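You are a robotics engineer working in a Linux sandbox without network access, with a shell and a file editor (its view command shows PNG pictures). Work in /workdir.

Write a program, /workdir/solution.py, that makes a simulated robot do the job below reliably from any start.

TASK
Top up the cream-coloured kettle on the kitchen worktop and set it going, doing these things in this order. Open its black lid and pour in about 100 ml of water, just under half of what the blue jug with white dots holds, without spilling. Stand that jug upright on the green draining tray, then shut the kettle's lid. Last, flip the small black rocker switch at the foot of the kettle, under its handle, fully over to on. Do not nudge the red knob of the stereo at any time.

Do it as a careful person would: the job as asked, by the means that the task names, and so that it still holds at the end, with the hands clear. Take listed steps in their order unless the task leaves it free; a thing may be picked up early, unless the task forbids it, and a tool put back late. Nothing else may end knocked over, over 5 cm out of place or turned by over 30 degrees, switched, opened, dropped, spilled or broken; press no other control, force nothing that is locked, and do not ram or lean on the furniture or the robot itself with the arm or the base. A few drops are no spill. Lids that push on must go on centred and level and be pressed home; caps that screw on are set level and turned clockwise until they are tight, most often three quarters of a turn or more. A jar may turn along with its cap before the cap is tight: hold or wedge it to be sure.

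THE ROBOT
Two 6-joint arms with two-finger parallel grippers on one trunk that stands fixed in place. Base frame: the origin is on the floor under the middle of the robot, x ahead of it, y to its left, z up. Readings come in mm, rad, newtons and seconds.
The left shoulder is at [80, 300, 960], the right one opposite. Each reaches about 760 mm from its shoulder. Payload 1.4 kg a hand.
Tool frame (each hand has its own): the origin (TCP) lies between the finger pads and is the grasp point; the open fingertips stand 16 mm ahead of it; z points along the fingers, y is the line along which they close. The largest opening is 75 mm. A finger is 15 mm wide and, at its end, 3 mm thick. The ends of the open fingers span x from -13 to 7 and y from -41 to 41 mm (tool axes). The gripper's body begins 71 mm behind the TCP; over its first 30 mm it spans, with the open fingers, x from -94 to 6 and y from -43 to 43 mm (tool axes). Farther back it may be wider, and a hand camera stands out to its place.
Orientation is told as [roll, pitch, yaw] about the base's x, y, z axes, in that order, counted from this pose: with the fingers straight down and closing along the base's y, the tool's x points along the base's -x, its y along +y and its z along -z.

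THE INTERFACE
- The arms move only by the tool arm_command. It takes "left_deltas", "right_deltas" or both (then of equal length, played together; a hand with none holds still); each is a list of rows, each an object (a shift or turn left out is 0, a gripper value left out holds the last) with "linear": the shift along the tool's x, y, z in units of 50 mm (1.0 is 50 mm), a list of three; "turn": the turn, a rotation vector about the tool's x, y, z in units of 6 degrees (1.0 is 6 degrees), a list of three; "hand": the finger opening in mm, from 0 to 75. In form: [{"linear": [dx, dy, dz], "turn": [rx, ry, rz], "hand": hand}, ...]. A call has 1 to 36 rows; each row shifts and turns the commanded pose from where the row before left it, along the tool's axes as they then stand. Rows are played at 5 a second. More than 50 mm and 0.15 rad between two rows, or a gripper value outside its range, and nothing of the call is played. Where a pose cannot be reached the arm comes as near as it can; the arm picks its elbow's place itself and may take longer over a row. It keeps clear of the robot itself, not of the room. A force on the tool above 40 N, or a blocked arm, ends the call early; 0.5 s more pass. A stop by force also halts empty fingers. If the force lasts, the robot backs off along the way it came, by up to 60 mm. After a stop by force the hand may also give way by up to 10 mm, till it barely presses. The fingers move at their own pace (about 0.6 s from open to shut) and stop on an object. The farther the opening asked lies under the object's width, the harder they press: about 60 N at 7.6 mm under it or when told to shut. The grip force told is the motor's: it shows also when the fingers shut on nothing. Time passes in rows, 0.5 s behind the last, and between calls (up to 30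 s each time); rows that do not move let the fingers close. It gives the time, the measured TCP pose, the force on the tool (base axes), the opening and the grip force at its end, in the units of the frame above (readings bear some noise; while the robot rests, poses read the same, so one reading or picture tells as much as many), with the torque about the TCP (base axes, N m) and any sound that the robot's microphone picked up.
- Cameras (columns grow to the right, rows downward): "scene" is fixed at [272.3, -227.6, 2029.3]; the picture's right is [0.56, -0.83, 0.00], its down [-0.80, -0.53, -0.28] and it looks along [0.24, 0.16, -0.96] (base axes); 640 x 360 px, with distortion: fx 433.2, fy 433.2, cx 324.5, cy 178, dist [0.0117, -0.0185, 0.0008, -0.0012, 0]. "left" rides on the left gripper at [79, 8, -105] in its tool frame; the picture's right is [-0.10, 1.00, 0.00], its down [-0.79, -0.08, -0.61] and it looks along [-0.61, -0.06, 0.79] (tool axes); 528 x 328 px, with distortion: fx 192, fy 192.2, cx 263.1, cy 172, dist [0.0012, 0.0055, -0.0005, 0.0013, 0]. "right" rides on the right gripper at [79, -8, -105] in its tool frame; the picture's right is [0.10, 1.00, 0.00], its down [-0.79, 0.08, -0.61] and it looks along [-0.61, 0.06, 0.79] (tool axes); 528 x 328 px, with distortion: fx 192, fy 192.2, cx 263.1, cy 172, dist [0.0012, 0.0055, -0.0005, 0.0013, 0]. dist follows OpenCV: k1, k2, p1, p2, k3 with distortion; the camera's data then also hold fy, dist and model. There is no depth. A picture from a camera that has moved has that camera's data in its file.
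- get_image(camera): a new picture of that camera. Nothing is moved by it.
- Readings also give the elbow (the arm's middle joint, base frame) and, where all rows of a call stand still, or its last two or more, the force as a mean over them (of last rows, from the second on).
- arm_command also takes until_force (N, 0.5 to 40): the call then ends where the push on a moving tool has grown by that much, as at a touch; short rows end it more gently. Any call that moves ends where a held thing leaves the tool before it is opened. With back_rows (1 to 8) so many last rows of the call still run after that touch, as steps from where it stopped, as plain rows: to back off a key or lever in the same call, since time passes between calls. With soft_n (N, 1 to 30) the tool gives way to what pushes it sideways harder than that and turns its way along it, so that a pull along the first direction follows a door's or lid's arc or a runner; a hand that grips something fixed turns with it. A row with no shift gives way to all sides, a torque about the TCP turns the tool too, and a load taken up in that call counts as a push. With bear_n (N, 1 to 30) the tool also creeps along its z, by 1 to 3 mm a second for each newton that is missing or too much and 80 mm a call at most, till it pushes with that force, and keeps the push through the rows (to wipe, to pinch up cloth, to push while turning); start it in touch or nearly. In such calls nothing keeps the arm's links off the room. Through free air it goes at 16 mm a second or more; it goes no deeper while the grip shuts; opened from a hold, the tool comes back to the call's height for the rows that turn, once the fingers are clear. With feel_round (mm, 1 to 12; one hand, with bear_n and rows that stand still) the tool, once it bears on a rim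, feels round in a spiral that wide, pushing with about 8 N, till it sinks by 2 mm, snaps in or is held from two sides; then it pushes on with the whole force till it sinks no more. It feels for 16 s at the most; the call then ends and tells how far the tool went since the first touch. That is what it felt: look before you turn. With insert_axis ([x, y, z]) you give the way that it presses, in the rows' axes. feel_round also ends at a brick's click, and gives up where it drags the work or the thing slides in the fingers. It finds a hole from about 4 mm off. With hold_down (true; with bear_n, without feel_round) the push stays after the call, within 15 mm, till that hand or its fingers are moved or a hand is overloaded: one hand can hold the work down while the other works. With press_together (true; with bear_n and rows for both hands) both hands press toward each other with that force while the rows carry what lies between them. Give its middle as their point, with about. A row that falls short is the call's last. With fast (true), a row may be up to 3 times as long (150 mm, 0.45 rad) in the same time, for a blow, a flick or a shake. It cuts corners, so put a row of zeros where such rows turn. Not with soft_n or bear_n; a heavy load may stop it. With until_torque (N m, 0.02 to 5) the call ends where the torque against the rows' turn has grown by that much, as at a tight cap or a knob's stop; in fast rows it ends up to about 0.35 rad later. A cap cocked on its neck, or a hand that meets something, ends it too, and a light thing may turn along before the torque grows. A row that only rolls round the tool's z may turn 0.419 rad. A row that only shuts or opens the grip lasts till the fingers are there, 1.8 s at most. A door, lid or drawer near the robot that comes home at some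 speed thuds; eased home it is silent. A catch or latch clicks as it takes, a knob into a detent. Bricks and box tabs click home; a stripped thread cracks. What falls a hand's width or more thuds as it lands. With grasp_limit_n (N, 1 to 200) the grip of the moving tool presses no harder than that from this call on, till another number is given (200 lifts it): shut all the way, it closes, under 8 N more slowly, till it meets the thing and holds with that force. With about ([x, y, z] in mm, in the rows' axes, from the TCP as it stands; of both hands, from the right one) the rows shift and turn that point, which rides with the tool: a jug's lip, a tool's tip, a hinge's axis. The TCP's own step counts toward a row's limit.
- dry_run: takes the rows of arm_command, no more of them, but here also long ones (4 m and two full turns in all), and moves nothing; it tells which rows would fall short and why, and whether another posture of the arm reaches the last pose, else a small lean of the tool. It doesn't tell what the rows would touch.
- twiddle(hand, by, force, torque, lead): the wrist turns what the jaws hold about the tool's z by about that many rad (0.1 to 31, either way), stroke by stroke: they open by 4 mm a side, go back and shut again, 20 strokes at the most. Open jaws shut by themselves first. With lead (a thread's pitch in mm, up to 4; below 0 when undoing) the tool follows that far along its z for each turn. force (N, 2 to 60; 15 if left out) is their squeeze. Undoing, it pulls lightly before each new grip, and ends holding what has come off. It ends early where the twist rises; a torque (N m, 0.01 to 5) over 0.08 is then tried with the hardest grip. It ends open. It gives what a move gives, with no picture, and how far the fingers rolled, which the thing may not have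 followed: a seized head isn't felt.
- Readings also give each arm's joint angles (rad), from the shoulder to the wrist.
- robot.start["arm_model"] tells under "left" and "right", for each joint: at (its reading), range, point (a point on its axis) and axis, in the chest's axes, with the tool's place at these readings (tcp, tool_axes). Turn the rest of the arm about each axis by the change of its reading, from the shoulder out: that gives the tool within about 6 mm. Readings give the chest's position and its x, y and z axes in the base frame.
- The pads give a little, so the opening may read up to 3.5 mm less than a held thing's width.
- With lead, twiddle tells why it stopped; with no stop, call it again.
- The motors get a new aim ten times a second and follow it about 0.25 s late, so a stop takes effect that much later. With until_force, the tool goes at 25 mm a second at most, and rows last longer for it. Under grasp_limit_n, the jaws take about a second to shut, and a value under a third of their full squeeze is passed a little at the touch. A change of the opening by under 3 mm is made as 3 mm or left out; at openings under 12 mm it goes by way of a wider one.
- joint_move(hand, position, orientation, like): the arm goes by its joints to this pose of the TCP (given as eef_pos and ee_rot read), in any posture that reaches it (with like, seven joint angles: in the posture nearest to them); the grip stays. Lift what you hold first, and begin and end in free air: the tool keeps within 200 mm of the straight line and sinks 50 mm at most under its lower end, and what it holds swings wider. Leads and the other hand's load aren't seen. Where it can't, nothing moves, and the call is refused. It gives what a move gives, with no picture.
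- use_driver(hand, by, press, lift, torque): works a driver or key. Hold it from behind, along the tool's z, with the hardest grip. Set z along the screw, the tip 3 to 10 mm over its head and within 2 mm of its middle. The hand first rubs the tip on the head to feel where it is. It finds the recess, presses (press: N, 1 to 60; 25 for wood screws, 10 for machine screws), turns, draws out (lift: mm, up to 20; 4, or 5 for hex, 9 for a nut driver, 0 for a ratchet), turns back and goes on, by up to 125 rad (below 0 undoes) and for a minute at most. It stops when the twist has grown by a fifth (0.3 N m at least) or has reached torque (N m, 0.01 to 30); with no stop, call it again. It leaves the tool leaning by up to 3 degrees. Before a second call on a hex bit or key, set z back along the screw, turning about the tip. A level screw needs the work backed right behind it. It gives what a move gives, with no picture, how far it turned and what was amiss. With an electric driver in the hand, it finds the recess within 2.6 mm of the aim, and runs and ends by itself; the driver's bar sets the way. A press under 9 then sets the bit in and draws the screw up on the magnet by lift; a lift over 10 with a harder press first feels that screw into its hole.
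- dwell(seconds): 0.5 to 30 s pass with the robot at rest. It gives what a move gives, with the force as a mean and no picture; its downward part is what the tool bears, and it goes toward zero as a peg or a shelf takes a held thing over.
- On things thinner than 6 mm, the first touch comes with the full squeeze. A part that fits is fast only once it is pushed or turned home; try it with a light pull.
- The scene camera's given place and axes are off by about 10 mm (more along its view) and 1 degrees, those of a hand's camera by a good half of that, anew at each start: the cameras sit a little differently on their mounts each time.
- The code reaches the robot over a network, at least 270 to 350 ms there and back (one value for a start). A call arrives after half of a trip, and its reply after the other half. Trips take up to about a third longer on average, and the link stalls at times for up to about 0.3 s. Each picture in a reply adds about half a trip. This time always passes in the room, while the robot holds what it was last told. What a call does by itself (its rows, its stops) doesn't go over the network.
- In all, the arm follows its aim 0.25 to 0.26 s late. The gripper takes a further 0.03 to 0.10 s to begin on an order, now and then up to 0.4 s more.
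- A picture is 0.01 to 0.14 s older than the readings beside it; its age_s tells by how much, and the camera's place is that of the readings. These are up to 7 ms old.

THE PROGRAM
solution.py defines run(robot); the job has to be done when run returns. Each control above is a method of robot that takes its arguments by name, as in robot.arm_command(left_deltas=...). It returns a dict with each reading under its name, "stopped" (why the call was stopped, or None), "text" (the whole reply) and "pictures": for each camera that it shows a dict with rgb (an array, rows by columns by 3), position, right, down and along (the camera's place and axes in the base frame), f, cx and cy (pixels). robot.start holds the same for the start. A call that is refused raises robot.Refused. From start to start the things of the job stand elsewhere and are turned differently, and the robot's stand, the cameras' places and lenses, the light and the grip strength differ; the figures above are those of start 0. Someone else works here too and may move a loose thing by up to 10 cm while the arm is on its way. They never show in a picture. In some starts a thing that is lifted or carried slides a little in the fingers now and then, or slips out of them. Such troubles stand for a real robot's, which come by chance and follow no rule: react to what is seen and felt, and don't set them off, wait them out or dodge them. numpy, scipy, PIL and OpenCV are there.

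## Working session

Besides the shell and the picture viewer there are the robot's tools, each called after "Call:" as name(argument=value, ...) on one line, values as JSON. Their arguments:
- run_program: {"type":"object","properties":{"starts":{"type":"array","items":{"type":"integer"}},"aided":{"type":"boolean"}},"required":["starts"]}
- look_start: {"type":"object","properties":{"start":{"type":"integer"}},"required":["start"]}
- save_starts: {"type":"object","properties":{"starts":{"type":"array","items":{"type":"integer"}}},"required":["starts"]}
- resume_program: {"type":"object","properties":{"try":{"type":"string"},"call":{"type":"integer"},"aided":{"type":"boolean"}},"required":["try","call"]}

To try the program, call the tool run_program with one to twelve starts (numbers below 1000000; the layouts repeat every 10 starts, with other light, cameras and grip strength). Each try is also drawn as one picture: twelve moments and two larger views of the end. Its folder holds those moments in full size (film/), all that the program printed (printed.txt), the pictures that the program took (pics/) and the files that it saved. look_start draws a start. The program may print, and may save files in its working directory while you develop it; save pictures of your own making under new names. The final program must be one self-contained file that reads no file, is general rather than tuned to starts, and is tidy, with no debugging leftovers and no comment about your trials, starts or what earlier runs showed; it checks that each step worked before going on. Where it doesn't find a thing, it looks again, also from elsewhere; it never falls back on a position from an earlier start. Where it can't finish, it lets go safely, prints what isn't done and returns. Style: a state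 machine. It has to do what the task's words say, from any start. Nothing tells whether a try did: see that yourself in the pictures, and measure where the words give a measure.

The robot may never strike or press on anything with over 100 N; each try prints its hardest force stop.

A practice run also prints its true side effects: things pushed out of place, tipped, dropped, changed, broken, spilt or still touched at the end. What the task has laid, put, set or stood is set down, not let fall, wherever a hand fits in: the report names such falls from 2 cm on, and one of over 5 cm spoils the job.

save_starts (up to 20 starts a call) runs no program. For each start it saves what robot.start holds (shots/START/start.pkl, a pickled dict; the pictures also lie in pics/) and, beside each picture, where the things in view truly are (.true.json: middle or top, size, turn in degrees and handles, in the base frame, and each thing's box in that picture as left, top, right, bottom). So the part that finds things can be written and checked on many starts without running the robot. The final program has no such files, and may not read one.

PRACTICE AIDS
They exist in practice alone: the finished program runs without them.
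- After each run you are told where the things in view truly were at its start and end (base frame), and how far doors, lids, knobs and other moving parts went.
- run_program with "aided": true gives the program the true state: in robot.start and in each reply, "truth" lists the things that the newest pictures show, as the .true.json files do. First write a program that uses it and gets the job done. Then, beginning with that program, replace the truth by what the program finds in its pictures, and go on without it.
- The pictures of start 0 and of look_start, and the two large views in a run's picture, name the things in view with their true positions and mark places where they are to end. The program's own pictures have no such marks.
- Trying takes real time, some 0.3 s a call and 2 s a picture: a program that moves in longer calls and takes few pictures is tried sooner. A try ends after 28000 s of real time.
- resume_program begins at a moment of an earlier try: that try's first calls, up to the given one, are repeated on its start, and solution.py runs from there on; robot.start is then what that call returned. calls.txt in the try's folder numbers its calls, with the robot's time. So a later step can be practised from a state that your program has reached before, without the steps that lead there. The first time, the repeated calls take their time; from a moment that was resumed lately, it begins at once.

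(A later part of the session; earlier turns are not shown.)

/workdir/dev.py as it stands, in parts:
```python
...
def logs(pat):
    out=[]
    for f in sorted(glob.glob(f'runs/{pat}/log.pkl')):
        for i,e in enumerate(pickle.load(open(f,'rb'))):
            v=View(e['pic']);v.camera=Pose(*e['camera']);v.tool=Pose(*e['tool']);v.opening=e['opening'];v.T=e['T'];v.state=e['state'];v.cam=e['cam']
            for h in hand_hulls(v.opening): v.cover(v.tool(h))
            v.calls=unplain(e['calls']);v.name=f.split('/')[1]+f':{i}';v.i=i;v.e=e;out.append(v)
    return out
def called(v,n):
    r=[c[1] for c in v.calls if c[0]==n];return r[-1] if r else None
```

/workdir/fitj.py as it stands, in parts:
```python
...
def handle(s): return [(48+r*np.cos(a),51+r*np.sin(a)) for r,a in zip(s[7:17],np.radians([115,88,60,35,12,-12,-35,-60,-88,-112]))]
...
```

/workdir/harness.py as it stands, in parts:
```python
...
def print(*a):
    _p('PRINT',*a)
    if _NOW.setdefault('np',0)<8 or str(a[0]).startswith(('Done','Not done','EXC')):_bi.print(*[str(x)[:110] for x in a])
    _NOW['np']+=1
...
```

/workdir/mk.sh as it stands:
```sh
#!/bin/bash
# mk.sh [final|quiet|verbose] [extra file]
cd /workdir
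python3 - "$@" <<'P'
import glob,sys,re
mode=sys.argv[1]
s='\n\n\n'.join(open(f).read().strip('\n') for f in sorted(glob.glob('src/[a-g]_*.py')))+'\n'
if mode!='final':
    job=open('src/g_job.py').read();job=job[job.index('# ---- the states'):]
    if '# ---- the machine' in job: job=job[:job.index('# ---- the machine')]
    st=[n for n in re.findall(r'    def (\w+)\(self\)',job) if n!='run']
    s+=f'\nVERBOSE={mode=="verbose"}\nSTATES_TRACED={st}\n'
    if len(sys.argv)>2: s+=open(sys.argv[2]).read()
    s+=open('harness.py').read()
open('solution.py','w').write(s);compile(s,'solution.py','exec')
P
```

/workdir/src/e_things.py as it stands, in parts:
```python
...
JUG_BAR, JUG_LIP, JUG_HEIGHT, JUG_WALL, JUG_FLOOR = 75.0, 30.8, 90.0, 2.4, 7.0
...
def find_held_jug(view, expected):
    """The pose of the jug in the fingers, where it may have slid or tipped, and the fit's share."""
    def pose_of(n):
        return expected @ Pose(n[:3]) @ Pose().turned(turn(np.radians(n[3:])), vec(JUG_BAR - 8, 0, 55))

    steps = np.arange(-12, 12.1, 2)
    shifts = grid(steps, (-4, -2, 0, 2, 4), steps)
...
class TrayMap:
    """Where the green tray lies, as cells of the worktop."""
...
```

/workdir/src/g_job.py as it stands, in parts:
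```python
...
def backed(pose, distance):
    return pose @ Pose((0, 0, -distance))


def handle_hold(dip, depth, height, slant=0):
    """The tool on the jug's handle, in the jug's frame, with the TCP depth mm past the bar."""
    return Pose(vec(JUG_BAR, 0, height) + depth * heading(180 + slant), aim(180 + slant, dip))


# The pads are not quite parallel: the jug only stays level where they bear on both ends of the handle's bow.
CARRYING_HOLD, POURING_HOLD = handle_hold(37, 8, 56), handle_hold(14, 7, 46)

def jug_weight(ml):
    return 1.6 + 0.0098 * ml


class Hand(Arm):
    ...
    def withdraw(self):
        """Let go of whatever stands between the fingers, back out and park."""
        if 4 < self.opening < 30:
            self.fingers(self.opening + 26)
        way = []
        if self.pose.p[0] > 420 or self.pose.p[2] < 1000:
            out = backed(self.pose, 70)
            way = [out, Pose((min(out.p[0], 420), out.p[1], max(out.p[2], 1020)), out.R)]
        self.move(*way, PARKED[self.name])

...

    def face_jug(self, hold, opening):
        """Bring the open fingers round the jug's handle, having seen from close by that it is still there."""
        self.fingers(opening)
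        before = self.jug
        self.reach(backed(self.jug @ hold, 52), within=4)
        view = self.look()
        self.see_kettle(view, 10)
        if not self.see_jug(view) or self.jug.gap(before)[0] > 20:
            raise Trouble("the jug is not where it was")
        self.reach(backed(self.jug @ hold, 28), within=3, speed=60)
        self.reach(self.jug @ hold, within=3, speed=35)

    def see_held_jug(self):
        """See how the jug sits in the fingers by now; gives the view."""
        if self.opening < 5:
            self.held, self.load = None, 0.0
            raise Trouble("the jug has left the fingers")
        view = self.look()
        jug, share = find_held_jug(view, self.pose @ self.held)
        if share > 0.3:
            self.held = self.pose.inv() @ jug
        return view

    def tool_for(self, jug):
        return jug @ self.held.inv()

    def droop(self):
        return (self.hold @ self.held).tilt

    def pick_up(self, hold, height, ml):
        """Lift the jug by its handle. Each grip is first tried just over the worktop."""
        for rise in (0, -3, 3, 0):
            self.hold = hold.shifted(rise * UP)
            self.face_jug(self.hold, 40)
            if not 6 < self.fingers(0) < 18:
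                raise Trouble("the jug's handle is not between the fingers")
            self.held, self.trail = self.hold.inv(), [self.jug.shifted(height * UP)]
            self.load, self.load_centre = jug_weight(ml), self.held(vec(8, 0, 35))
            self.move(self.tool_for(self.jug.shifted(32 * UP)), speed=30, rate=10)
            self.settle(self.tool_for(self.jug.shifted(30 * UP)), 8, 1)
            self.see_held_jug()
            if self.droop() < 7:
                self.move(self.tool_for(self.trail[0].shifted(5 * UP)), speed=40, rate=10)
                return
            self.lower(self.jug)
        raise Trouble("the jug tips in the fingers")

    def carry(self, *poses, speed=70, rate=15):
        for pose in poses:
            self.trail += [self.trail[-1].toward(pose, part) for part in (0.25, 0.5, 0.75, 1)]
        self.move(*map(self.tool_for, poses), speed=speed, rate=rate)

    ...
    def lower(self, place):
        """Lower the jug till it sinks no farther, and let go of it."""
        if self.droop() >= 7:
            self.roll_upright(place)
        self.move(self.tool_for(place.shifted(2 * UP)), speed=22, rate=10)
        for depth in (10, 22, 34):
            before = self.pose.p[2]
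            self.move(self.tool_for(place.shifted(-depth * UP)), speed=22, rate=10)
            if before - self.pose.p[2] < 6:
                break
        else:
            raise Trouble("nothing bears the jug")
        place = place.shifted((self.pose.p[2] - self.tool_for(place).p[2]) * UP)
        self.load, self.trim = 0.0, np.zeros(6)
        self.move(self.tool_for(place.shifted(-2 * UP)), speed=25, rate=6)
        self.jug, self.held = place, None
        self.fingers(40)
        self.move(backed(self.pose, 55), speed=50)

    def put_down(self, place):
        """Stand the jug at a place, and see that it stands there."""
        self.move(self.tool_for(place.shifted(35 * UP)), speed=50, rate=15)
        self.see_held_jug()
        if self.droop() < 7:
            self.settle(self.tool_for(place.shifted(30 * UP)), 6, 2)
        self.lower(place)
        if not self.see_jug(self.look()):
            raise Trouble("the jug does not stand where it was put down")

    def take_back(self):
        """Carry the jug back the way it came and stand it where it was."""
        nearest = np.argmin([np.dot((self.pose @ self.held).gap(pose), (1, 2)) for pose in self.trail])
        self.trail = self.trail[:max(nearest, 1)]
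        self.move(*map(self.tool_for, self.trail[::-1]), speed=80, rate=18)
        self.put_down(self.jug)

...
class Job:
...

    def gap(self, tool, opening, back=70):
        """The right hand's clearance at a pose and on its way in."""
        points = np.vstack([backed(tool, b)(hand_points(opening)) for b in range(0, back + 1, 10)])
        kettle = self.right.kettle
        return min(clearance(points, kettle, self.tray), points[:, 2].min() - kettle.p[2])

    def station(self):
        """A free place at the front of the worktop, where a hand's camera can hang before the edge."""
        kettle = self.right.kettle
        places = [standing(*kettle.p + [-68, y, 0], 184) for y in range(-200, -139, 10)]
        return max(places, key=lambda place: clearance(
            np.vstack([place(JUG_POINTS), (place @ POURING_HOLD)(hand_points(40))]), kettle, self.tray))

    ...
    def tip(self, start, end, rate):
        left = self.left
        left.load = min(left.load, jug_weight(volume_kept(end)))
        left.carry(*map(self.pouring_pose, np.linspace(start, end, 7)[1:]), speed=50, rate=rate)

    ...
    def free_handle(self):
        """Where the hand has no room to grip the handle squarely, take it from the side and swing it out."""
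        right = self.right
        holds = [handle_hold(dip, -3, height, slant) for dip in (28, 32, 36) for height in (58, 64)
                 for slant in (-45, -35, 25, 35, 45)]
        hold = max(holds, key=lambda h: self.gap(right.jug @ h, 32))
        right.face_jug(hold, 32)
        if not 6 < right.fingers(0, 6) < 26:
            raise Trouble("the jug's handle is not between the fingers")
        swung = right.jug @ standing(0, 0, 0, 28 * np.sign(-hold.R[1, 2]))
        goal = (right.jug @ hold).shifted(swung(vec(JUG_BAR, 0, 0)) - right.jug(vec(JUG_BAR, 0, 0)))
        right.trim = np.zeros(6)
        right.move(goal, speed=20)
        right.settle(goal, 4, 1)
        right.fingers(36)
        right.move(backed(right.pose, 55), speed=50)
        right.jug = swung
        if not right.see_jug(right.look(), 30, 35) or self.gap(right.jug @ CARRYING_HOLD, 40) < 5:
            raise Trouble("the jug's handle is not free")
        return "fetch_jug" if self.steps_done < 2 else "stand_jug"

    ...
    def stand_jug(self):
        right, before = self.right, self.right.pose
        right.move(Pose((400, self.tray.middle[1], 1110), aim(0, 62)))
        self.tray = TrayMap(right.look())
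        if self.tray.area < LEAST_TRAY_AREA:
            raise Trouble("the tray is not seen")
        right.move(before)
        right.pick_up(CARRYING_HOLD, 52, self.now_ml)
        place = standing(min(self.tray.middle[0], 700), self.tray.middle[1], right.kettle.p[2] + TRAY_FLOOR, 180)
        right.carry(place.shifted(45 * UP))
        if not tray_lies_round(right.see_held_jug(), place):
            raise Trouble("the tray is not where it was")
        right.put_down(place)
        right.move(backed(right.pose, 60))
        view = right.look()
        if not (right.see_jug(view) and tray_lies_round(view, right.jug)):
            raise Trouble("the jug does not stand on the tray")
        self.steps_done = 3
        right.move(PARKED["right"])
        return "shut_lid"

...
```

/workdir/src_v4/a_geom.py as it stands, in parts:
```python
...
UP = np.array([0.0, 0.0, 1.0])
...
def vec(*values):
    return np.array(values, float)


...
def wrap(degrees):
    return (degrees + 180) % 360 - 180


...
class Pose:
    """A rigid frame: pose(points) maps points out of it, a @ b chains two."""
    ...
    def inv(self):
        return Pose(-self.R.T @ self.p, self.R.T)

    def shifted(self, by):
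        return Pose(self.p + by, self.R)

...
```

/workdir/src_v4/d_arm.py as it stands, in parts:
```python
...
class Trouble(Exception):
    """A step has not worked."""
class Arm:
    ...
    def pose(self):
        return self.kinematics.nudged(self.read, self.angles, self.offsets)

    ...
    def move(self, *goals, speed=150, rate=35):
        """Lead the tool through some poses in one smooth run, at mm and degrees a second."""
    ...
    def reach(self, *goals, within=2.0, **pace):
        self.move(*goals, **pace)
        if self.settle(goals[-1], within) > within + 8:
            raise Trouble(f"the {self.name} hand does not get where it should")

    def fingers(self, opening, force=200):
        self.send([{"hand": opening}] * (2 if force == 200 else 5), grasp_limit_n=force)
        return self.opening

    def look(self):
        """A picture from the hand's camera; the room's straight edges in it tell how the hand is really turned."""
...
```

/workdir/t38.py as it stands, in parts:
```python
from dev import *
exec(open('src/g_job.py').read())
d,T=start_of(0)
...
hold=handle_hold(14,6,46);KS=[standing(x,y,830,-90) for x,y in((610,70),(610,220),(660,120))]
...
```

Call:
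run_program(starts=[20,21,22,24], aided=true)

```text
start 20: the program ran to its end; ended at 537 s after 287 calls; force stops 0; side effects: none; picture: runs/026_start20/film.png
truly, at the start (base frame, mm): kettle lid middle [611.0, 117.0, 1045.0], turned to -0.0 degrees (shut 0.0, open 82.0); coffee bean jug middle [676.0, -60.0, 875.0], turned 180.0 degrees; kettle middle [610.0, 89.0, 944.0], turned -90.0 degrees; draining tray middle [685.0, -338.0, 842.0], turned -58.0 degrees; kettle switch middle [513.0, 65.0, 868.0], turned to -0.0 degrees (shut 0.0, open 14.0); stereo power knob middle [727.0, 255.0, 1020.0], turned to 0.0 degrees (shut 0.0, open 70.0); honey jar middle [560.0, 380.0, 883.0], turned -120.0 degrees; honey jar lid middle [560.0, 380.0, 936.0], turned -120.0 degrees; far kitchen drawer middle [657.0, -360.0, 725.0], slid to 0.0 (shut 0.0, open 343.0); low crate middle [585.0, 470.0, 915.0], turned -90.0 degrees; kettle base middle [610.0, 120.0, 841.0], turned -90.0 degrees; cream tub middle [610.0, 540.0, 897.0], turned -140.0 degrees; cream tub cap middle [610.0, 540.0, 957.0], turned -140.0 degrees; near kitchen drawer middle [657.0, 480.0, 725.0], slid to 0.0 (shut 0.0, open 343.0); near cassette flap middle [731.0, 225.0, 911.0], turned to -0.0 degrees (shut 0.0, open 38.0)
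truly, at the end (base frame, mm): kettle lid middle [611.0, 117.0, 1045.0], turned to -0.0 degrees (shut 0.0, open 82.0); coffee bean jug middle [543.0, -72.0, 875.0], turned -176.0 degrees; kettle middle [610.0, 89.0, 944.0], turned -90.0 degrees; draining tray middle [685.0, -338.0, 842.0], turned -58.0 degrees; kettle switch middle [513.0, 65.0, 868.0], turned to -0.0 degrees (shut 0.0, open 14.0); stereo power knob middle [727.0, 255.0, 1020.0], turned to 0.0 degrees (shut 0.0, open 70.0); kettle base middle [610.0, 120.0, 841.0], turned -90.0 degrees; middle kitchen drawer middle [657.0, 60.0, 725.0], slid to 0.0 (shut 0.0, open 343.0); far cassette flap middle [731.0, 95.0, 911.0], turned to -0.0 degrees (shut 0.0, open 38.0); stereo tuning knob middle [727.0, 65.0, 1020.0], turned to 0.0 degrees (shut 0.0, open 270.0); stereo volume knob middle [727.0, 160.0, 1020.0], turned to 0.0 degrees (shut 0.0, open 240.0); far kitchen drawer middle [657.0, -360.0, 725.0], slid to 0.0 (shut 0.0, open 343.0); near cassette flap middle [731.0, 225.0, 911.0], turned to -0.0 degrees (shut 0.0, open 38.0)
truly, parts that move: kettle lid turns from 0 (shut) to 82 (open) degrees: -0 at the start, -0 to -0 on the way, -0 at the end; kettle switch turns from 0 (shut) to 14 (open) degrees: -0 at the start, -0 to -0 on the way, -0 at the end; stereo power knob turns from 0 (shut) to 70 (open) degrees: 0 at the start, 0 to 0 on the way, 0 at the end; far kitchen drawer slides from 0 (shut) to 343 (open) mm: 0 at the start, 0 to 0 on the way, 0 at the end; near kitchen drawer slides from 0 (shut) to 343 (open) mm: 0 at the start, 0 to 0 on the way, 0 at the end; near cassette flap turns from 0 (shut) to 38 (open) degrees: -0 at the start, -0 to -0 on the way, -0 at the end; stereo volume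 knob turns from 0 (shut) to 240 (open) degrees: 0 at the start, 0 to 0 on the way, 0 at the end; stereo tuning knob turns from 0 (shut) to 270 (open) degrees: 0 at the start, 0 to 0 on the way, 0 at the end
Done.

start 21: the program ran to its end; ended at 510 s after 261 calls; force stops 0; side effects: none; picture: runs/026_start21/film.png
truly, at the start (base frame, mm): kettle lid middle [611.0, 217.0, 1045.0], turned to -0.0 degrees (shut 0.0, open 82.0); coffee bean jug middle [676.0, 40.0, 875.0], turned 180.0 degrees; kettle middle [610.0, 189.0, 944.0], turned -90.0 degrees; draining tray middle [705.0, -217.0, 842.0], turned 106.0 degrees; kettle switch middle [513.0, 165.0, 868.0], turned to -0.0 degrees (shut 0.0, open 14.0); stereo power knob middle [727.0, 355.0, 1020.0], turned to 0.0 degrees (shut 0.0, open 70.0); kettle base middle [610.0, 220.0, 841.0], turned -90.0 degrees; honey jar middle [560.0, 480.0, 883.0], turned -120.0 degrees; honey jar lid middle [560.0, 480.0, 936.0], turned -120.0 degrees; far kitchen drawer middle [657.0, -260.0, 725.0], slid to 0.0 (shut 0.0, open 343.0); low crate middle [585.0, 570.0, 915.0], turned -90.0 degrees; near cassette flap middle [731.0, 325.0, 911.0], turned to -0.0 degrees (shut 0.0, open 38.0); middle kitchen drawer middle [657.0, 160.0, 725.0], slid to 0.0 (shut 0.0, open 343.0); far cassette flap middle [731.0, 195.0, 911.0], turned to -0.0 degrees (shut 0.0, open 38.0); stereo volume knob middle [727.0, 260.0, 1020.0], turned to 0.0 degrees (shut 0.0, open 240.0); stereo tuning knob middle [727.0, 165.0, 1020.0], turned to 0.0 degrees (shut 0.0, open 270.0)
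truly, at the end (base frame, mm): kettle lid middle [611.0, 217.0, 1045.0], turned to -0.0 degrees (shut 0.0, open 82.0); coffee bean jug middle [525.0, 33.0, 875.0], turned 179.0 degrees; kettle middle [610.0, 189.0, 944.0], turned -90.0 degrees; draining tray middle [705.0, -217.0, 842.0], turned 106.0 degrees; kettle switch middle [513.0, 165.0, 868.0], turned to -0.0 degrees (shut 0.0, open 14.0); stereo power knob middle [727.0, 355.0, 1020.0], turned to 0.0 degrees (shut 0.0, open 70.0); kettle base middle [610.0, 220.0, 841.0], turned -90.0 degrees; honey jar lid middle [560.0, 480.0, 936.0], turned -120.0 degrees; stereo tuning knob middle [727.0, 165.0, 1020.0], turned to 0.0 degrees (shut 0.0, open 270.0); middle kitchen drawer middle [657.0, 160.0, 725.0], slid to 0.0 (shut 0.0, open 343.0); far cassette flap middle [731.0, 195.0, 911.0], turned to -0.0 degrees (shut 0.0, open 38.0); honey jar middle [560.0, 480.0, 883.0], turned -120.0 degrees; stereo volume knob middle [727.0, 260.0, 1020.0], turned to 0.0 degrees (shut 0.0, open 240.0); low crate middle [585.0, 570.0, 915.0], turned -90.0 degrees; far kitchen drawer middle [657.0, -260.0, 725.0], slid to 0.0 (shut 0.0, open 343.0); near cassette flap middle [731.0, 325.0, 911.0], turned to -0.0 degrees (shut 0.0, open 38.0)
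truly, parts that move: kettle lid turns from 0 (shut) to 82 (open) degrees: -0 at the start, -0 to -0 on the way, -0 at the end; kettle switch turns from 0 (shut) to 14 (open) degrees: -0 at the start, -0 to -0 on the way, -0 at the end; stereo power knob turns from 0 (shut) to 70 (open) degrees: 0 at the start, 0 to 0 on the way, 0 at the end; far kitchen drawer slides from 0 (shut) to 343 (open) mm: 0 at the start, 0 to 0 on the way, 0 at the end; near cassette flap turns from 0 (shut) to 38 (open) degrees: -0 at the start, -0 to -0 on the way, -0 at the end; middle kitchen drawer slides from 0 (shut) to 343 (open) mm: 0 at the start, 0 to 0 on the way, 0 at the end; far cassette flap turns from 0 (shut) to 38 (open) degrees: -0 at the start, -0 to -0 on the way, -0 at the end; stereo volume knob turns from 0 (shut) to 240 (open) degrees: 0 at the start, 0 to 0 on the way, 0 at the end
Done.

start 22: the program ran to its end; ended at 498 s after 273 calls; force stops 0; side effects: none; picture: runs/026_start22/film.png
truly, at the start (base frame, mm): kettle lid middle [611.0, 217.0, 1045.0], turned to -0.0 degrees (shut 0.0, open 82.0); coffee bean jug middle [676.0, 40.0, 875.0], turned 180.0 degrees; kettle middle [610.0, 189.0, 944.0], turned -90.0 degrees; draining tray middle [622.0, -278.0, 842.0], turned -22.0 degrees; kettle switch middle [513.0, 165.0, 868.0], turned to -0.0 degrees (shut 0.0, open 14.0); stereo power knob middle [727.0, 355.0, 1020.0], turned to 0.0 degrees (shut 0.0, open 70.0); kettle base middle [610.0, 220.0, 841.0], turned -90.0 degrees; honey jar middle [568.0, 482.0, 883.0], turned -119.0 degrees; honey jar lid middle [568.0, 482.0, 936.0], turned -119.0 degrees; far kitchen drawer middle [657.0, -260.0, 725.0], slid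 to 0.0 (shut 0.0, open 343.0); near cassette flap middle [731.0, 325.0, 911.0], turned to -0.0 degrees (shut 0.0, open 38.0); middle kitchen drawer middle [657.0, 160.0, 725.0], slid to 0.0 (shut 0.0, open 343.0); low crate middle [593.0, 574.0, 915.0], turned -88.0 degrees; far cassette flap middle [731.0, 195.0, 911.0], turned to -0.0 degrees (shut 0.0, open 38.0); stereo volume knob middle [727.0, 260.0, 1020.0], turned to 0.0 degrees (shut 0.0, open 240.0); stereo tuning knob middle [727.0, 165.0, 1020.0], turned to 0.0 degrees (shut 0.0, open 270.0)
truly, at the end (base frame, mm): kettle lid middle [611.0, 217.0, 1045.0], turned to -0.0 degrees (shut 0.0, open 82.0); coffee bean jug middle [515.0, 18.0, 875.0], turned -170.0 degrees; kettle middle [610.0, 189.0, 944.0], turned -90.0 degrees; draining tray middle [622.0, -278.0, 842.0], turned -22.0 degrees; kettle switch middle [513.0, 165.0, 868.0], turned to -0.0 degrees (shut 0.0, open 14.0); stereo power knob middle [727.0, 355.0, 1020.0], turned to 0.0 degrees (shut 0.0, open 70.0); kettle base middle [610.0, 220.0, 841.0], turned -90.0 degrees; middle kitchen drawer middle [657.0, 160.0, 725.0], slid to 0.0 (shut 0.0, open 343.0); far cassette flap middle [731.0, 195.0, 911.0], turned to -0.0 degrees (shut 0.0, open 38.0); stereo tuning knob middle [727.0, 165.0, 1020.0], turned to 0.0 degrees (shut 0.0, open 270.0); stereo volume knob middle [727.0, 260.0, 1020.0], turned to 0.0 degrees (shut 0.0, open 240.0); far kitchen drawer middle [657.0, -260.0, 725.0], slid to 0.0 (shut 0.0, open 343.0); near cassette flap middle [731.0, 325.0, 911.0], turned to -0.0 degrees (shut 0.0, open 38.0)
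truly, parts that move: kettle lid turns from 0 (shut) to 82 (open) degrees: -0 at the start, -0 to -0 on the way, -0 at the end; kettle switch turns from 0 (shut) to 14 (open) degrees: -0 at the start, -0 to -0 on the way, -0 at the end; stereo power knob turns from 0 (shut) to 70 (open) degrees: 0 at the start, 0 to 0 on the way, 0 at the end; far kitchen drawer slides from 0 (shut) to 343 (open) mm: 0 at the start, 0 to 0 on the way, 0 at the end; near cassette flap turns from 0 (shut) to 38 (open) degrees: -0 at the start, -0 to -0 on the way, -0 at the end; middle kitchen drawer slides from 0 (shut) to 343 (open) mm: 0 at the start, 0 to 0 on the way, 0 at the end; far cassette flap turns from 0 (shut) to 38 (open) degrees: -0 at the start, -0 to -0 on the way, -0 at the end; stereo volume knob turns from 0 (shut) to 240 (open) degrees: 0 at the start, 0 to 0 on the way, 0 at the end
Done.

start 24: the program ran to its end; ended at 508 s after 281 calls; force stops 0; side effects: none; picture: runs/026_start24/film.png
truly, at the start (base frame, mm): kettle lid middle [611.0, 167.0, 1045.0], turned to -0.0 degrees (shut 0.0, open 82.0); coffee bean jug middle [676.0, -10.0, 875.0], turned 180.0 degrees; kettle middle [610.0, 139.0, 944.0], turned -90.0 degrees; draining tray middle [641.0, -310.0, 842.0], turned 142.0 degrees; kettle switch middle [513.0, 115.0, 868.0], turned to -0.0 degrees (shut 0.0, open 14.0); stereo power knob middle [727.0, 305.0, 1020.0], turned to 0.0 degrees (shut 0.0, open 70.0); honey jar middle [560.0, 430.0, 883.0], turned -120.0 degrees; honey jar lid middle [560.0, 430.0, 936.0], turned -120.0 degrees; far kitchen drawer middle [657.0, -310.0, 725.0], slid to 0.0 (shut 0.0, open 343.0); kettle base middle [610.0, 170.0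, 841.0], turned -90.0 degrees; low crate middle [585.0, 520.0, 915.0], turned -90.0 degrees; cream tub middle [610.0, 590.0, 897.0], turned -140.0 degrees; near cassette flap middle [731.0, 275.0, 911.0], turned to -0.0 degrees (shut 0.0, open 38.0); middle kitchen drawer middle [657.0, 110.0, 725.0], slid to 0.0 (shut 0.0, open 343.0)
truly, at the end (base frame, mm): kettle lid middle [611.0, 167.0, 1045.0], turned to -0.0 degrees (shut 0.0, open 82.0); coffee bean jug middle [531.0, -26.0, 875.0], turned -175.0 degrees; kettle middle [610.0, 139.0, 944.0], turned -90.0 degrees; draining tray middle [641.0, -310.0, 842.0], turned 142.0 degrees; kettle switch middle [513.0, 115.0, 868.0], turned to -0.0 degrees (shut 0.0, open 14.0); stereo power knob middle [727.0, 305.0, 1020.0], turned to 0.0 degrees (shut 0.0, open 70.0); kettle base middle [610.0, 170.0, 841.0], turned -90.0 degrees; honey jar lid middle [560.0, 430.0, 936.0], turned -120.0 degrees; honey jar middle [560.0, 430.0, 883.0], turned -120.0 degrees; middle kitchen drawer middle [657.0, 110.0, 725.0], slid to 0.0 (shut 0.0, open 343.0); stereo tuning knob middle [727.0, 115.0, 1020.0], turned to 0.0 degrees (shut 0.0, open 270.0); far cassette flap middle [731.0, 145.0, 911.0], turned to -0.0 degrees (shut 0.0, open 38.0); low crate middle [585.0, 520.0, 915.0], turned -90.0 degrees; stereo volume knob middle [727.0, 210.0, 1020.0], turned to 0.0 degrees (shut 0.0, open 240.0); far kitchen drawer middle [657.0, -310.0, 725.0], slid to 0.0 (shut 0.0, open 343.0); cream tub cap middle [610.0, 590.0, 957.0], turned -140.0 degrees
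truly, parts that move: kettle lid turns from 0 (shut) to 82 (open) degrees: -0 at the start, -0 to -0 on the way, -0 at the end; kettle switch turns from 0 (shut) to 14 (open) degrees: -0 at the start, -0 to -0 on the way, -0 at the end; stereo power knob turns from 0 (shut) to 70 (open) degrees: 0 at the start, 0 to 0 on the way, 0 at the end; far kitchen drawer slides from 0 (shut) to 343 (open) mm: 0 at the start, 0 to 0 on the way, 0 at the end; near cassette flap turns from 0 (shut) to 38 (open) degrees: -0 at the start, -0 to -0 on the way, -0 at the end; middle kitchen drawer slides from 0 (shut) to 343 (open) mm: 0 at the start, 0 to 0 on the way, 0 at the end; stereo volume knob turns from 0 (shut) to 240 (open) degrees: 0 at the start, 0 to 0 on the way, 0 at the end; stereo tuning knob turns from 0 (shut) to 270 (open) degrees: 0 at the start, 0 to 0 on the way, 0 at the end
Done.
```

```bash
cd /workdir; for d in runs/026*; do grep -h RES $d/log.txt | sed 's/RES //' | sort | tr -s ' ' | cut -c1-150; done
```

```text
left 20 (14, 18, 48) err [ 1.4 -0. -0.5] open 10.5 tilt0 0 tilt 17 lift 7.0 fit [47.9 0.1 50.8] droop 17
left 20 (14, 22, 44) err [0.7 1.1 1.4] open 9.9 tilt0 0 tilt 4 lift 27.0 fit [50.5 1.3 45.8] droop 4
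left 20 (14, 22, 50) err [ 2.9 -0.3 0.2] open 10.4 tilt0 0 tilt 5 lift 25.0 fit [49.8 0.5 51.1] droop 5
left 20 (14, 22, 56) err [0. 0.6 0.7] open 11.1 tilt0 0 tilt 6 lift 23.0 fit [48.5 0.8 55.8] droop 9
left 20 (14, 26, 38) err [ 2.2 -1.2 -1. ] open 9.2 tilt0 0 tilt 1 lift 30.0 fit [49.6 0.3 36.8] droop 1
left 20 (14, 26, 44) err [ 1.1 -1.6 2.2] open 9.7 tilt0 0 tilt 1 lift 32.0 fit [49.6 0.1 44.6] droop 1
left 20 (14, 26, 50) err [ 0.6 -0. 1.4] open 10.4 tilt0 0 tilt 1 lift 32.0 fit [48.9 0. 51.1] droop 2
left 20 (14, 26, 56) err [0.7 0.3 2.2] open 11.2 tilt0 0 tilt 2 lift 29.0 fit [49.3 1.5 57.4] droop 4
left 20 (14, 26, 62) err [-0.6 1.2 1.8] open 11.5 tilt0 0 tilt 2 lift 30.0 fit [48.1 0.4 63.3] droop 1
left 20 (14, 30, 44) err [-0.3 1.6 2. ] open 9.7 tilt0 0 tilt 2 lift 26.0 fit [49.8 0.4 46.1] droop 0
left 20 (14, 30, 50) err [ 0.5 -1. 0.4] open 10.2 tilt0 0 tilt 2 lift 30.0 fit [49.1 0.6 51.1] droop 1
left 20 (14, 30, 56) err [ 1.3 -1.5 -1.3] open 10.8 tilt0 0 tilt 1 lift 33.0 fit [48.6 0.7 55.4] droop 1
right 20 (37, 18, 56) err [ 0.8 1.3 -0.7] open 11.2 tilt0 1 tilt 31 lift 1.0 fit [48.4 -0.2 57. ] droop 31
right 20 (37, 22, 52) err [0.7 2.1 1.9] open 10.8 tilt0 0 tilt 12 lift 19.0 fit [49. -0.6 57.3] droop 9
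right 20 (37, 22, 58) err [-0.5 -0.1 0.4] open 11.2 tilt0 0 tilt 11 lift 19.0 fit [49.7 -0.1 60.9] droop 12
right 20 (37, 22, 64) err [1. 0.4 1.2] open 11.5 tilt0 0 tilt 26 lift 4.0 fit [51.7 -0.3 67.2] droop 27
right 20 (37, 26, 46) err [-0.9 0.2 1.3] open 9.7 tilt0 0 tilt 1 lift 32.0 fit [49.3 1.4 50.4] droop 1
right 20 (37, 26, 52) err [ 2. 1.3 -1.3] open 10.4 tilt0 0 tilt 2 lift 30.0 fit [49.1 0.5 54.8] droop 1
right 20 (37, 26, 58) err [0. 0.4 1.2] open 11.2 tilt0 0 tilt 2 lift 31.0 fit [48.3 -1.4 63.8] droop 1
right 20 (37, 26, 64) err [-0.9 -0.8 0.5] open 11.5 tilt0 0 tilt 7 lift 21.0 fit [47.6 0.2 67.3] droop 6
right 20 (37, 26, 70) err [1. 0.4 0.9] open 11.9 tilt0 0 tilt 9 lift 23.0 fit [48.9 0.5 76.6] droop 9
right 20 (37, 30, 52) err [ 1.1 0.4 -0.5] open 10.4 tilt0 0 tilt 1 lift 33.0 fit [48.6 -0.1 53.5] droop 1
right 20 (37, 30, 58) err [-0.7 0.6 0.5] open 11.2 tilt0 0 tilt 1 lift 33.0 fit [48.5 0.1 61.1] droop 1
right 20 (37, 30, 64) err [-0.1 0.5 0.5] open 11.5 tilt0 0 tilt 2 lift 34.0 fit [47.9 -0. 67.3] droop 1
left 60 (14, 18, 48) err [ 1. 0.8 -0.4] open 10.3 tilt0 1 tilt 20 lift 10.0 fit [49.1 1.3 50.9] droop 21
left 60 (14, 22, 44) err [0.7 0.1 0.3] open 9.5 tilt0 0 tilt 2 lift 34.0 fit [53.7 1.6 43.8] droop 3
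left 60 (14, 22, 50) err [ 1.5 -0.1 0.8] open 10.1 tilt0 0 tilt 14 lift 20.0 fit [48.7 1.7 51.2] droop 14
left 60 (14, 22, 56) err [1.1 0.7 1.7] open 10.8 tilt0 0 tilt 9 lift 25.0 fit [49.5 0.6 58.6] droop 11
left 60 (14, 26, 38) err [0.8 0. 2.2] open 9.2 tilt0 0 tilt 1 lift 34.0 fit [51.9 0.6 39.6] droop 3
left 60 (14, 26, 44) err [1.7 0.3 0.9] open 9.5 tilt0 0 tilt 1 lift 34.0 fit [49.4 0.6 46.1] droop 1
left 60 (14, 26, 50) err [ 0.3 -0.3 0.6] open 9.7 tilt0 0 tilt 1 lift 37.0 fit [49.2 0.5 50.4] droop 1
left 60 (14, 26, 56) err [-0.2 -0.4 -0.6] open 10.4 tilt0 0 tilt 1 lift 35.0 fit [49.4 0.4 56.9] droop 1
left 60 (14, 26, 62) err [ 1.7 -1.7 -0.7] open 11.2 tilt0 0 tilt 1 lift 34.0 fit [49.3 0.4 62.6] droop 1
left 60 (14, 30, 44) err [0.8 0. 2.4] open 9.5 tilt0 0 tilt 1 lift 33.0 fit [49.5 0.3 47.9] droop 1
left 60 (14, 30, 50) err [ 0.1 -0.1 1.1] open 9.9 tilt0 0 tilt 1 lift 34.0 fit [49.8 -0. 51.3] droop 1
left 60 (14, 30, 56) err [ 0.7 -0.2 1.5] open 10.8 tilt0 0 tilt 1 lift 33.0 fit [48.2 0.2 59.8] droop 1
right 60 (37, 18, 56) err [-0.4 -0.4 1.3] open 10.5 tilt0 0 tilt 11 lift 22.0 fit [51.7 -0.8 57.5] droop 9
right 60 (37, 22, 52) err [-1.3 -1.1 0.8] open 9.9 tilt0 0 tilt 2 lift 37.0 fit [49.9 -0.8 51.7] droop 1
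right 60 (37, 22, 58) err [ 0.2 -0.4 0.1] open 10.2 tilt0 0 tilt 5 lift 31.0 fit [51.6 -1. 55.8] droop 4
right 60 (37, 22, 64) err [ 1.3 0.9 -0.8] open 10.8 tilt0 0 tilt 10 lift 27.0 fit [51.7 0.7 61.4] droop 9
right 60 (37, 26, 46) err [1.3 1. 2.1] open 9.3 tilt0 0 tilt 1 lift 37.0 fit [50.5 -0.3 46.2] droop 0
right 60 (37, 26, 52) err [ 2.9 0. -0.4] open 9.6 tilt0 0 tilt 1 lift 35.0 fit [49.4 -0.4 50.2] droop 1
right 60 (37, 26, 58) err [0.9 0.6 1.3] open 10.5 tilt0 0 tilt 0 lift 38.0 fit [51.2 0.5 57.3] droop 1
right 60 (37, 26, 64) err [1.7 0.8 0.1] open 10.8 tilt0 0 tilt 2 lift 36.0 fit [48.7 -0.4 61.6] droop 1
right 60 (37, 26, 70) err [-1. -1. 0.1] open 11.2 tilt0 0 tilt 1 lift 37.0 fit [48.8 0.1 68.2] droop 0
right 60 (37, 30, 52) err [0.3 0. 0.2] open 9.6 tilt0 0 tilt 1 lift 37.0 fit [49.2 -0.7 49.7] droop 1
right 60 (37, 30, 58) err [ 1.8 -0.1 1.2] open 10.5 tilt0 0 tilt 1 lift 37.0 fit [50.5 -0.5 56.9] droop 0
right 60 (37, 30, 64) err [1.1 0.7 1.5] open 10.8 tilt0 0 tilt 0 lift 38.0 fit [49.9 1.2 65.3] droop 0
```

```bash
cd /workdir && python3 - <<'P'
p='src/e_things.py';s=open(p).read()
s=s.replace("vec(JUG_BAR - 8, 0, 55))\n\n    steps","vec(45, 0, 70))\n\n    steps")
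open(p,'w').write(s)
p='src/g_job.py';s=open(p).read()
a=s.index("# The pads are not quite");b=s.index("def jug_weight")
s=s[:a]+'''# The pads pinch the top of the handle's bow, and the wall below it leans on the fingertips: so the jug cannot tip.
CARRYING_HOLD, POURING_HOLD = handle_hold(37, 26, 55), handle_hold(14, 26, 50)
NUDGE = 5.0     # how far the fingertips push the jug on, to be sure of touching its wall


'''+s[b:]
s=s.replace('''    def face_jug(self, hold, opening):''','''    def face_jug(self, hold, opening, distance, nudge=0.0):''')
s=s.replace("self.reach(backed(self.jug @ hold, 52), within=4)","self.reach(backed(self.jug @ hold, distance), within=4)")
s=s.replace('''        self.reach(backed(self.jug @ hold, 28), within=3, speed=60)
''','''        self.jug = self.jug @ Pose((-nudge, 0, 0))
        self.reach(backed(self.jug @ hold, distance - 24), within=3, speed=60)
''')
s=s.replace("right.face_jug(hold, 32)","right.face_jug(hold, 32, 52)")
a=s.index("    def see_held_jug(");b=s.index("    def tool_for(")
s=s[:a]+'''    def see_held_jug(self, needed=True):
        """See how the jug sits in the fingers by now; gives the view."""
        if self.opening < 5:
            self.held, self.load = None, 0.0
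            raise Trouble("the jug has left the fingers")
        view = self.look()
        jug, share = find_held_jug(view, self.pose @ self.held)
        if share > 0.3:
            self.held = self.pose.inv() @ jug
        elif needed:
            raise Trouble("the jug is not seen in the fingers")
        return view

'''+s[b:]
a=s.index("    def pick_up(");b=s.index("    def carry(")
s=s[:a]+'''    def pick_up(self, hold, height, ml):
        """Lift the jug by its handle. Each grip is first tried just over the worktop."""
        self.hold = hold
        for nudge in (NUDGE, 1.5 * NUDGE, 2 * NUDGE):
            self.face_jug(hold, 38, 72, nudge)
            if not 6 < self.fingers(0) < 18:
                raise Trouble("the jug's handle is not between the fingers")
            self.held, self.trail = hold.inv(), [self.jug.shifted(height * UP)]
            self.load, self.load_centre = jug_weight(ml), self.held(vec(8, 0, 35))
            self.move(self.tool_for(self.jug.shifted(35 * UP)), speed=30, rate=10)
            self.see_held_jug()
            if self.droop() < MOST_DROOP:
                self.move(self.tool_for(self.trail[0].shifted(5 * UP)), speed=40, rate=10)
                return
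            self.lower(self.jug)
        raise Trouble("the jug tips in the fingers")

'''+s[b:]
s=s.replace("self.droop() >= 7","self.droop() >= MOST_DROOP").replace("self.droop() < 7","self.droop() < MOST_DROOP")
s=s.replace("NUDGE = 5.0 ","MOST_DROOP = 8.0\nNUDGE = 5.0 ")
s=s.replace('''        self.fingers(40)
        self.move(backed(self.pose, 55), speed=50)

    def put_down''','''        self.fingers(40)
        self.move(backed(self.pose, 75), speed=50)

    def put_down''')
s=s.replace('''speed=50, rate=15)
        self.see_held_jug()
''','''speed=50, rate=15)
        self.see_held_jug(needed=False)
''')
s=s.replace('''            self.see_held_jug()
            self.take_back()''','''            self.see_held_jug(needed=False)
            self.take_back()''')
s=s.replace("out = backed(self.pose, 70)","out = backed(self.pose, 85)")
s=s.replace("def gap(self, tool, opening, back=70):","def gap(self, tool, opening, back=80):")
s=s.replace("right.move(backed(right.pose, 60))\n        view","right.move(backed(right.pose, 50))\n        view")
open(p,'w').write(s)
P
cat t38.py; cat > t42.py <<'P'
from dev import *
exec(open('src/g_job.py').read())
class J(Job):
    def __init__(s):pass
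class H:pass
for run in('024*','025*'):
  tray=None
  for v in logs(run):
    if v.state=='find_jug':tray=TrayMap(v);k=called(v,'find_kettle')[0]
    if v.state in('approach_jug','free_handle'):
        j=J();j.right=H();j.right.kettle=k;j.tray=tray;jug=called(v,'find_jug')[0]
        print(v.name,v.state,'%.0f'%jug.yaw,[round(j.gap(jug@Pose((-n,0,0))@h,40)) for h,n in((handle_hold(37,8,58),0),(CARRYING_HOLD,0),(CARRYING_HOLD,5))],j.station().p-k.p)
P
python3 t42.py
```

```text
from dev import *
exec(open('src/g_job.py').read())
d,T=start_of(0)
HANDLE=np.vstack([JUG_HANDLE+o for o in 6*np.vstack([np.eye(3),-np.eye(3)])])
JP=np.vstack([ring(r,z,np.arange(0,360,10)) for r,z in JUG_BODY]+[HANDLE])
def pp(k,tilt,az):
    way=heading(az-90);lip=k(vec(11,3,KETTLE_RIM))
    jug=standing(*lip-JUG_LIP*way-JUG_HEIGHT*UP,az+180).turned(about(np.cross(UP,way),tilt),lip)
    return jug.shifted((lip[2]+np.interp(tilt,(0,35),(30,18))-jug(JUG_POINTS)[:,2].min())*UP)
K=Kinematics(d,'left')
def marg(t):
    a,ok=K.solve(t)
    if not ok: return -1,9
    m=np.degrees(np.minimum(a-K.limits[:,0],K.limits[:,1]-a));return m.min(),m.argmin()
hold=handle_hold(14,6,46);KS=[standing(x,y,830,-90) for x,y in((610,70),(610,220),(660,120))]
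def show(f):
    k=KS[0];j=f(k);return '%3.0f/%3.0f(%2.0f j%d)'%(clearance(j(JP),k),clearance((j@hold)(hand_points(11)),k),*min(marg(f(k)@hold) for k in KS))
for az in (-8,-2,4): print(az,*[show(lambda k:pp(k,t,az)) for t in(0,30,55,70,85)])
for yaw in (172,180,184,190):
    W=lambda k:[standing(*k.p+[-68,-200,0],yaw),standing(*k.p+[-68,-200,30],yaw),standing(*k.p+[-95,-170,100],yaw),standing(*k.p+[-125,-90,235],180),standing(*k.p+[-115,0,250],178),pp(k,0,-2)]
    print(yaw,*[show(lambda k:W(k)[i].toward(W(k)[i+1],p)) for i in range(5) for p in(0,.5)])
for yaw in (172,180,184,190):print(yaw,[marg(backed(standing(*k.p+[-68,-200,0],yaw)@hold,52)) for k in KS])
024_start3:5 approach_jug -178 [4, 2, 0] [ -68. -200.    0.]
024_start3:6 free_handle -180 [4, 2, 2] [ -68. -200.    0.]
024_start3:7 free_handle -140 [12, 17, 17] [ -68. -200.    0.]
024_start3:18 approach_jug -174 [42, 39, 39] [ -68. -200.    0.]
024_start6:5 approach_jug -148 [17, 14, 14] [ -68. -200.    0.]
024_start7:5 approach_jug -177 [4, 5, 4] [ -68. -180.    0.]
024_start7:6 free_handle 179 [5, 5, 5] [ -68. -180.    0.]
024_start7:7 free_handle -145 [4, 1, 1] [ -68. -180.    0.]
024_start8:5 approach_jug -179 [-4, -2, -4] [ -68. -170.    0.]
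024_start8:6 free_handle 180 [1, 1, 2] [ -68. -170.    0.]
024_start8:7 free_handle -132 [4, 1, 1] [ -68. -170.    0.]
024_start8:17 approach_jug -174 [40, 37, 37] [ -68. -170.    0.]
025_start20:5 approach_jug -179 [2, 1, 0] [ -68. -200.    0.]
025_start20:6 free_handle -180 [3, 2, 2] [ -68. -200.    0.]
025_start20:7 free_handle -136 [30, 24, 24] [ -68. -200.    0.]
025_start21:5 approach_jug -179 [2, 3, 2] [ -68. -200.    0.]
025_start21:6 free_handle 180 [1, 1, 1] [ -68. -200.    0.]
025_start21:7 free_handle -141 [28, 23, 24] [ -68. -200.    0.]
025_start22:5 approach_jug -178 [9, 7, 6] [ -68. -190.    0.]
025_start22:6 free_handle 179 [6, 3, 3] [ -68. -190.    0.]
025_start22:7 free_handle -145 [20, 17, 17] [ -68. -190.    0.]
025_start24:5 approach_jug -180 [6, 4, 3] [ -68. -200.    0.]
025_start24:6 free_handle 180 [6, 4, 3] [ -68. -200.    0.]
025_start24:7 free_handle -142 [32, 29, 29] [ -68. -200.    0.]
```

```bash
cd /workdir && sed -i 's/handle_hold(37, 26, 55)/handle_hold(37, 26, 59)/' src/g_job.py && sed -i 's/hold=handle_hold(14,6,46)/hold=POURING_HOLD/; s/for az in (-8,-2,4)/for az in (0,)/; s/for yaw in (172,180,184,190)/for yaw in (176,184,190)/; s/\[-125,-90,235\],180/[-125,-90,240],182/; s/\[-115,0,250\],178/[-115,0,265],180/; s/pp(k,0,-2)/pp(k,0,0)/;s/hold,52/hold,75/' t38.py && python3 t38.py && cat > t42.py <<'P'
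from dev import *
exec(open('src/g_job.py').read())
class J(Job):
    def __init__(s):pass
class H:pass
for run in('024*','025*'):
  tray=None;o=[]
  for v in logs(run):
    if v.state=='find_jug':tray=TrayMap(v)
    if v.cam=='right' and called(v,'find_kettle') and called(v,'find_kettle')[1]>.55:k=called(v,'find_kettle')[0]
    if v.state in('approach_jug','free_handle'):
        j=J();j.right=H();j.right.kettle=k;j.tray=tray;jug=called(v,'find_jug')[0]
        if abs(wrap(jug.yaw-180))>4:print(v.name,v.state,'%.0f'%jug.yaw,[round(j.gap(jug@Pose((-n,0,0))@h,40)) for h,n in((handle_hold(37,8,58),0),(CARRYING_HOLD,0),(CARRYING_HOLD,5))],round(jug.p[2]-k.p[2]))
P
python3 t42.py
```

```text
0  25/ 45(58 j4)  20/ 40(48 j4)  15/ 19(41 j4)  13/ 12(38 j4)  13/ 11(34 j5)
176  57/109(38 j4)  55/108(38 j4)  54/107(38 j4)  55/113(38 j4)  60/121(38 j4)  56/110(35 j4)  41/107(33 j4)  31/102(39 j4)  40/106(45 j4)  16/ 60(52 j4)
184  57/113(30 j4)  56/111(30 j4)  55/111(30 j4)  55/116(29 j4)  60/124(29 j4)  56/112(31 j4)  41/107(33 j4)  31/102(39 j4)  40/106(45 j4)  16/ 60(52 j4)
190  57/116(24 j4)  56/113(24 j4)  55/113(24 j4)  55/118(23 j4)  60/125(23 j4)  56/113(28 j4)  41/107(33 j4)  31/102(39 j4)  40/106(45 j4)  16/ 60(52 j4)
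176 [(np.float64(31.811732723892067), np.int64(4)), (np.float64(39.090637784030406), np.int64(2)), (np.float64(39.79709547938741), np.int64(4))]
184 [(np.float64(23.13982804015546), np.int64(4)), (np.float64(31.831797235257447), np.int64(4)), (np.float64(30.044791188397387), np.int64(4))]
190 [(np.float64(17.791641093546435), np.int64(4)), (np.float64(24.84998533307257), np.int64(4)), (np.float64(23.62744681321059), np.int64(4))]
024_start3:7 free_handle -140 [15, 22, 22] 0
024_start3:18 approach_jug -174 [42, 43, 43] 2
024_start6:5 approach_jug -148 [17, 18, 18] 2
024_start7:7 free_handle -145 [16, 17, 17] 1
024_start8:7 free_handle -132 [17, 18, 18] 2
024_start8:17 approach_jug -174 [40, 41, 41] 0
025_start20:7 free_handle -136 [34, 26, 25] -1
025_start21:7 free_handle -141 [32, 28, 29] 0
025_start22:7 free_handle -145 [16, 16, 16] -1
025_start24:7 free_handle -142 [32, 28, 28] 0
```

```bash
cd /workdir && ./mk.sh quiet
```

```text
(no output)
```

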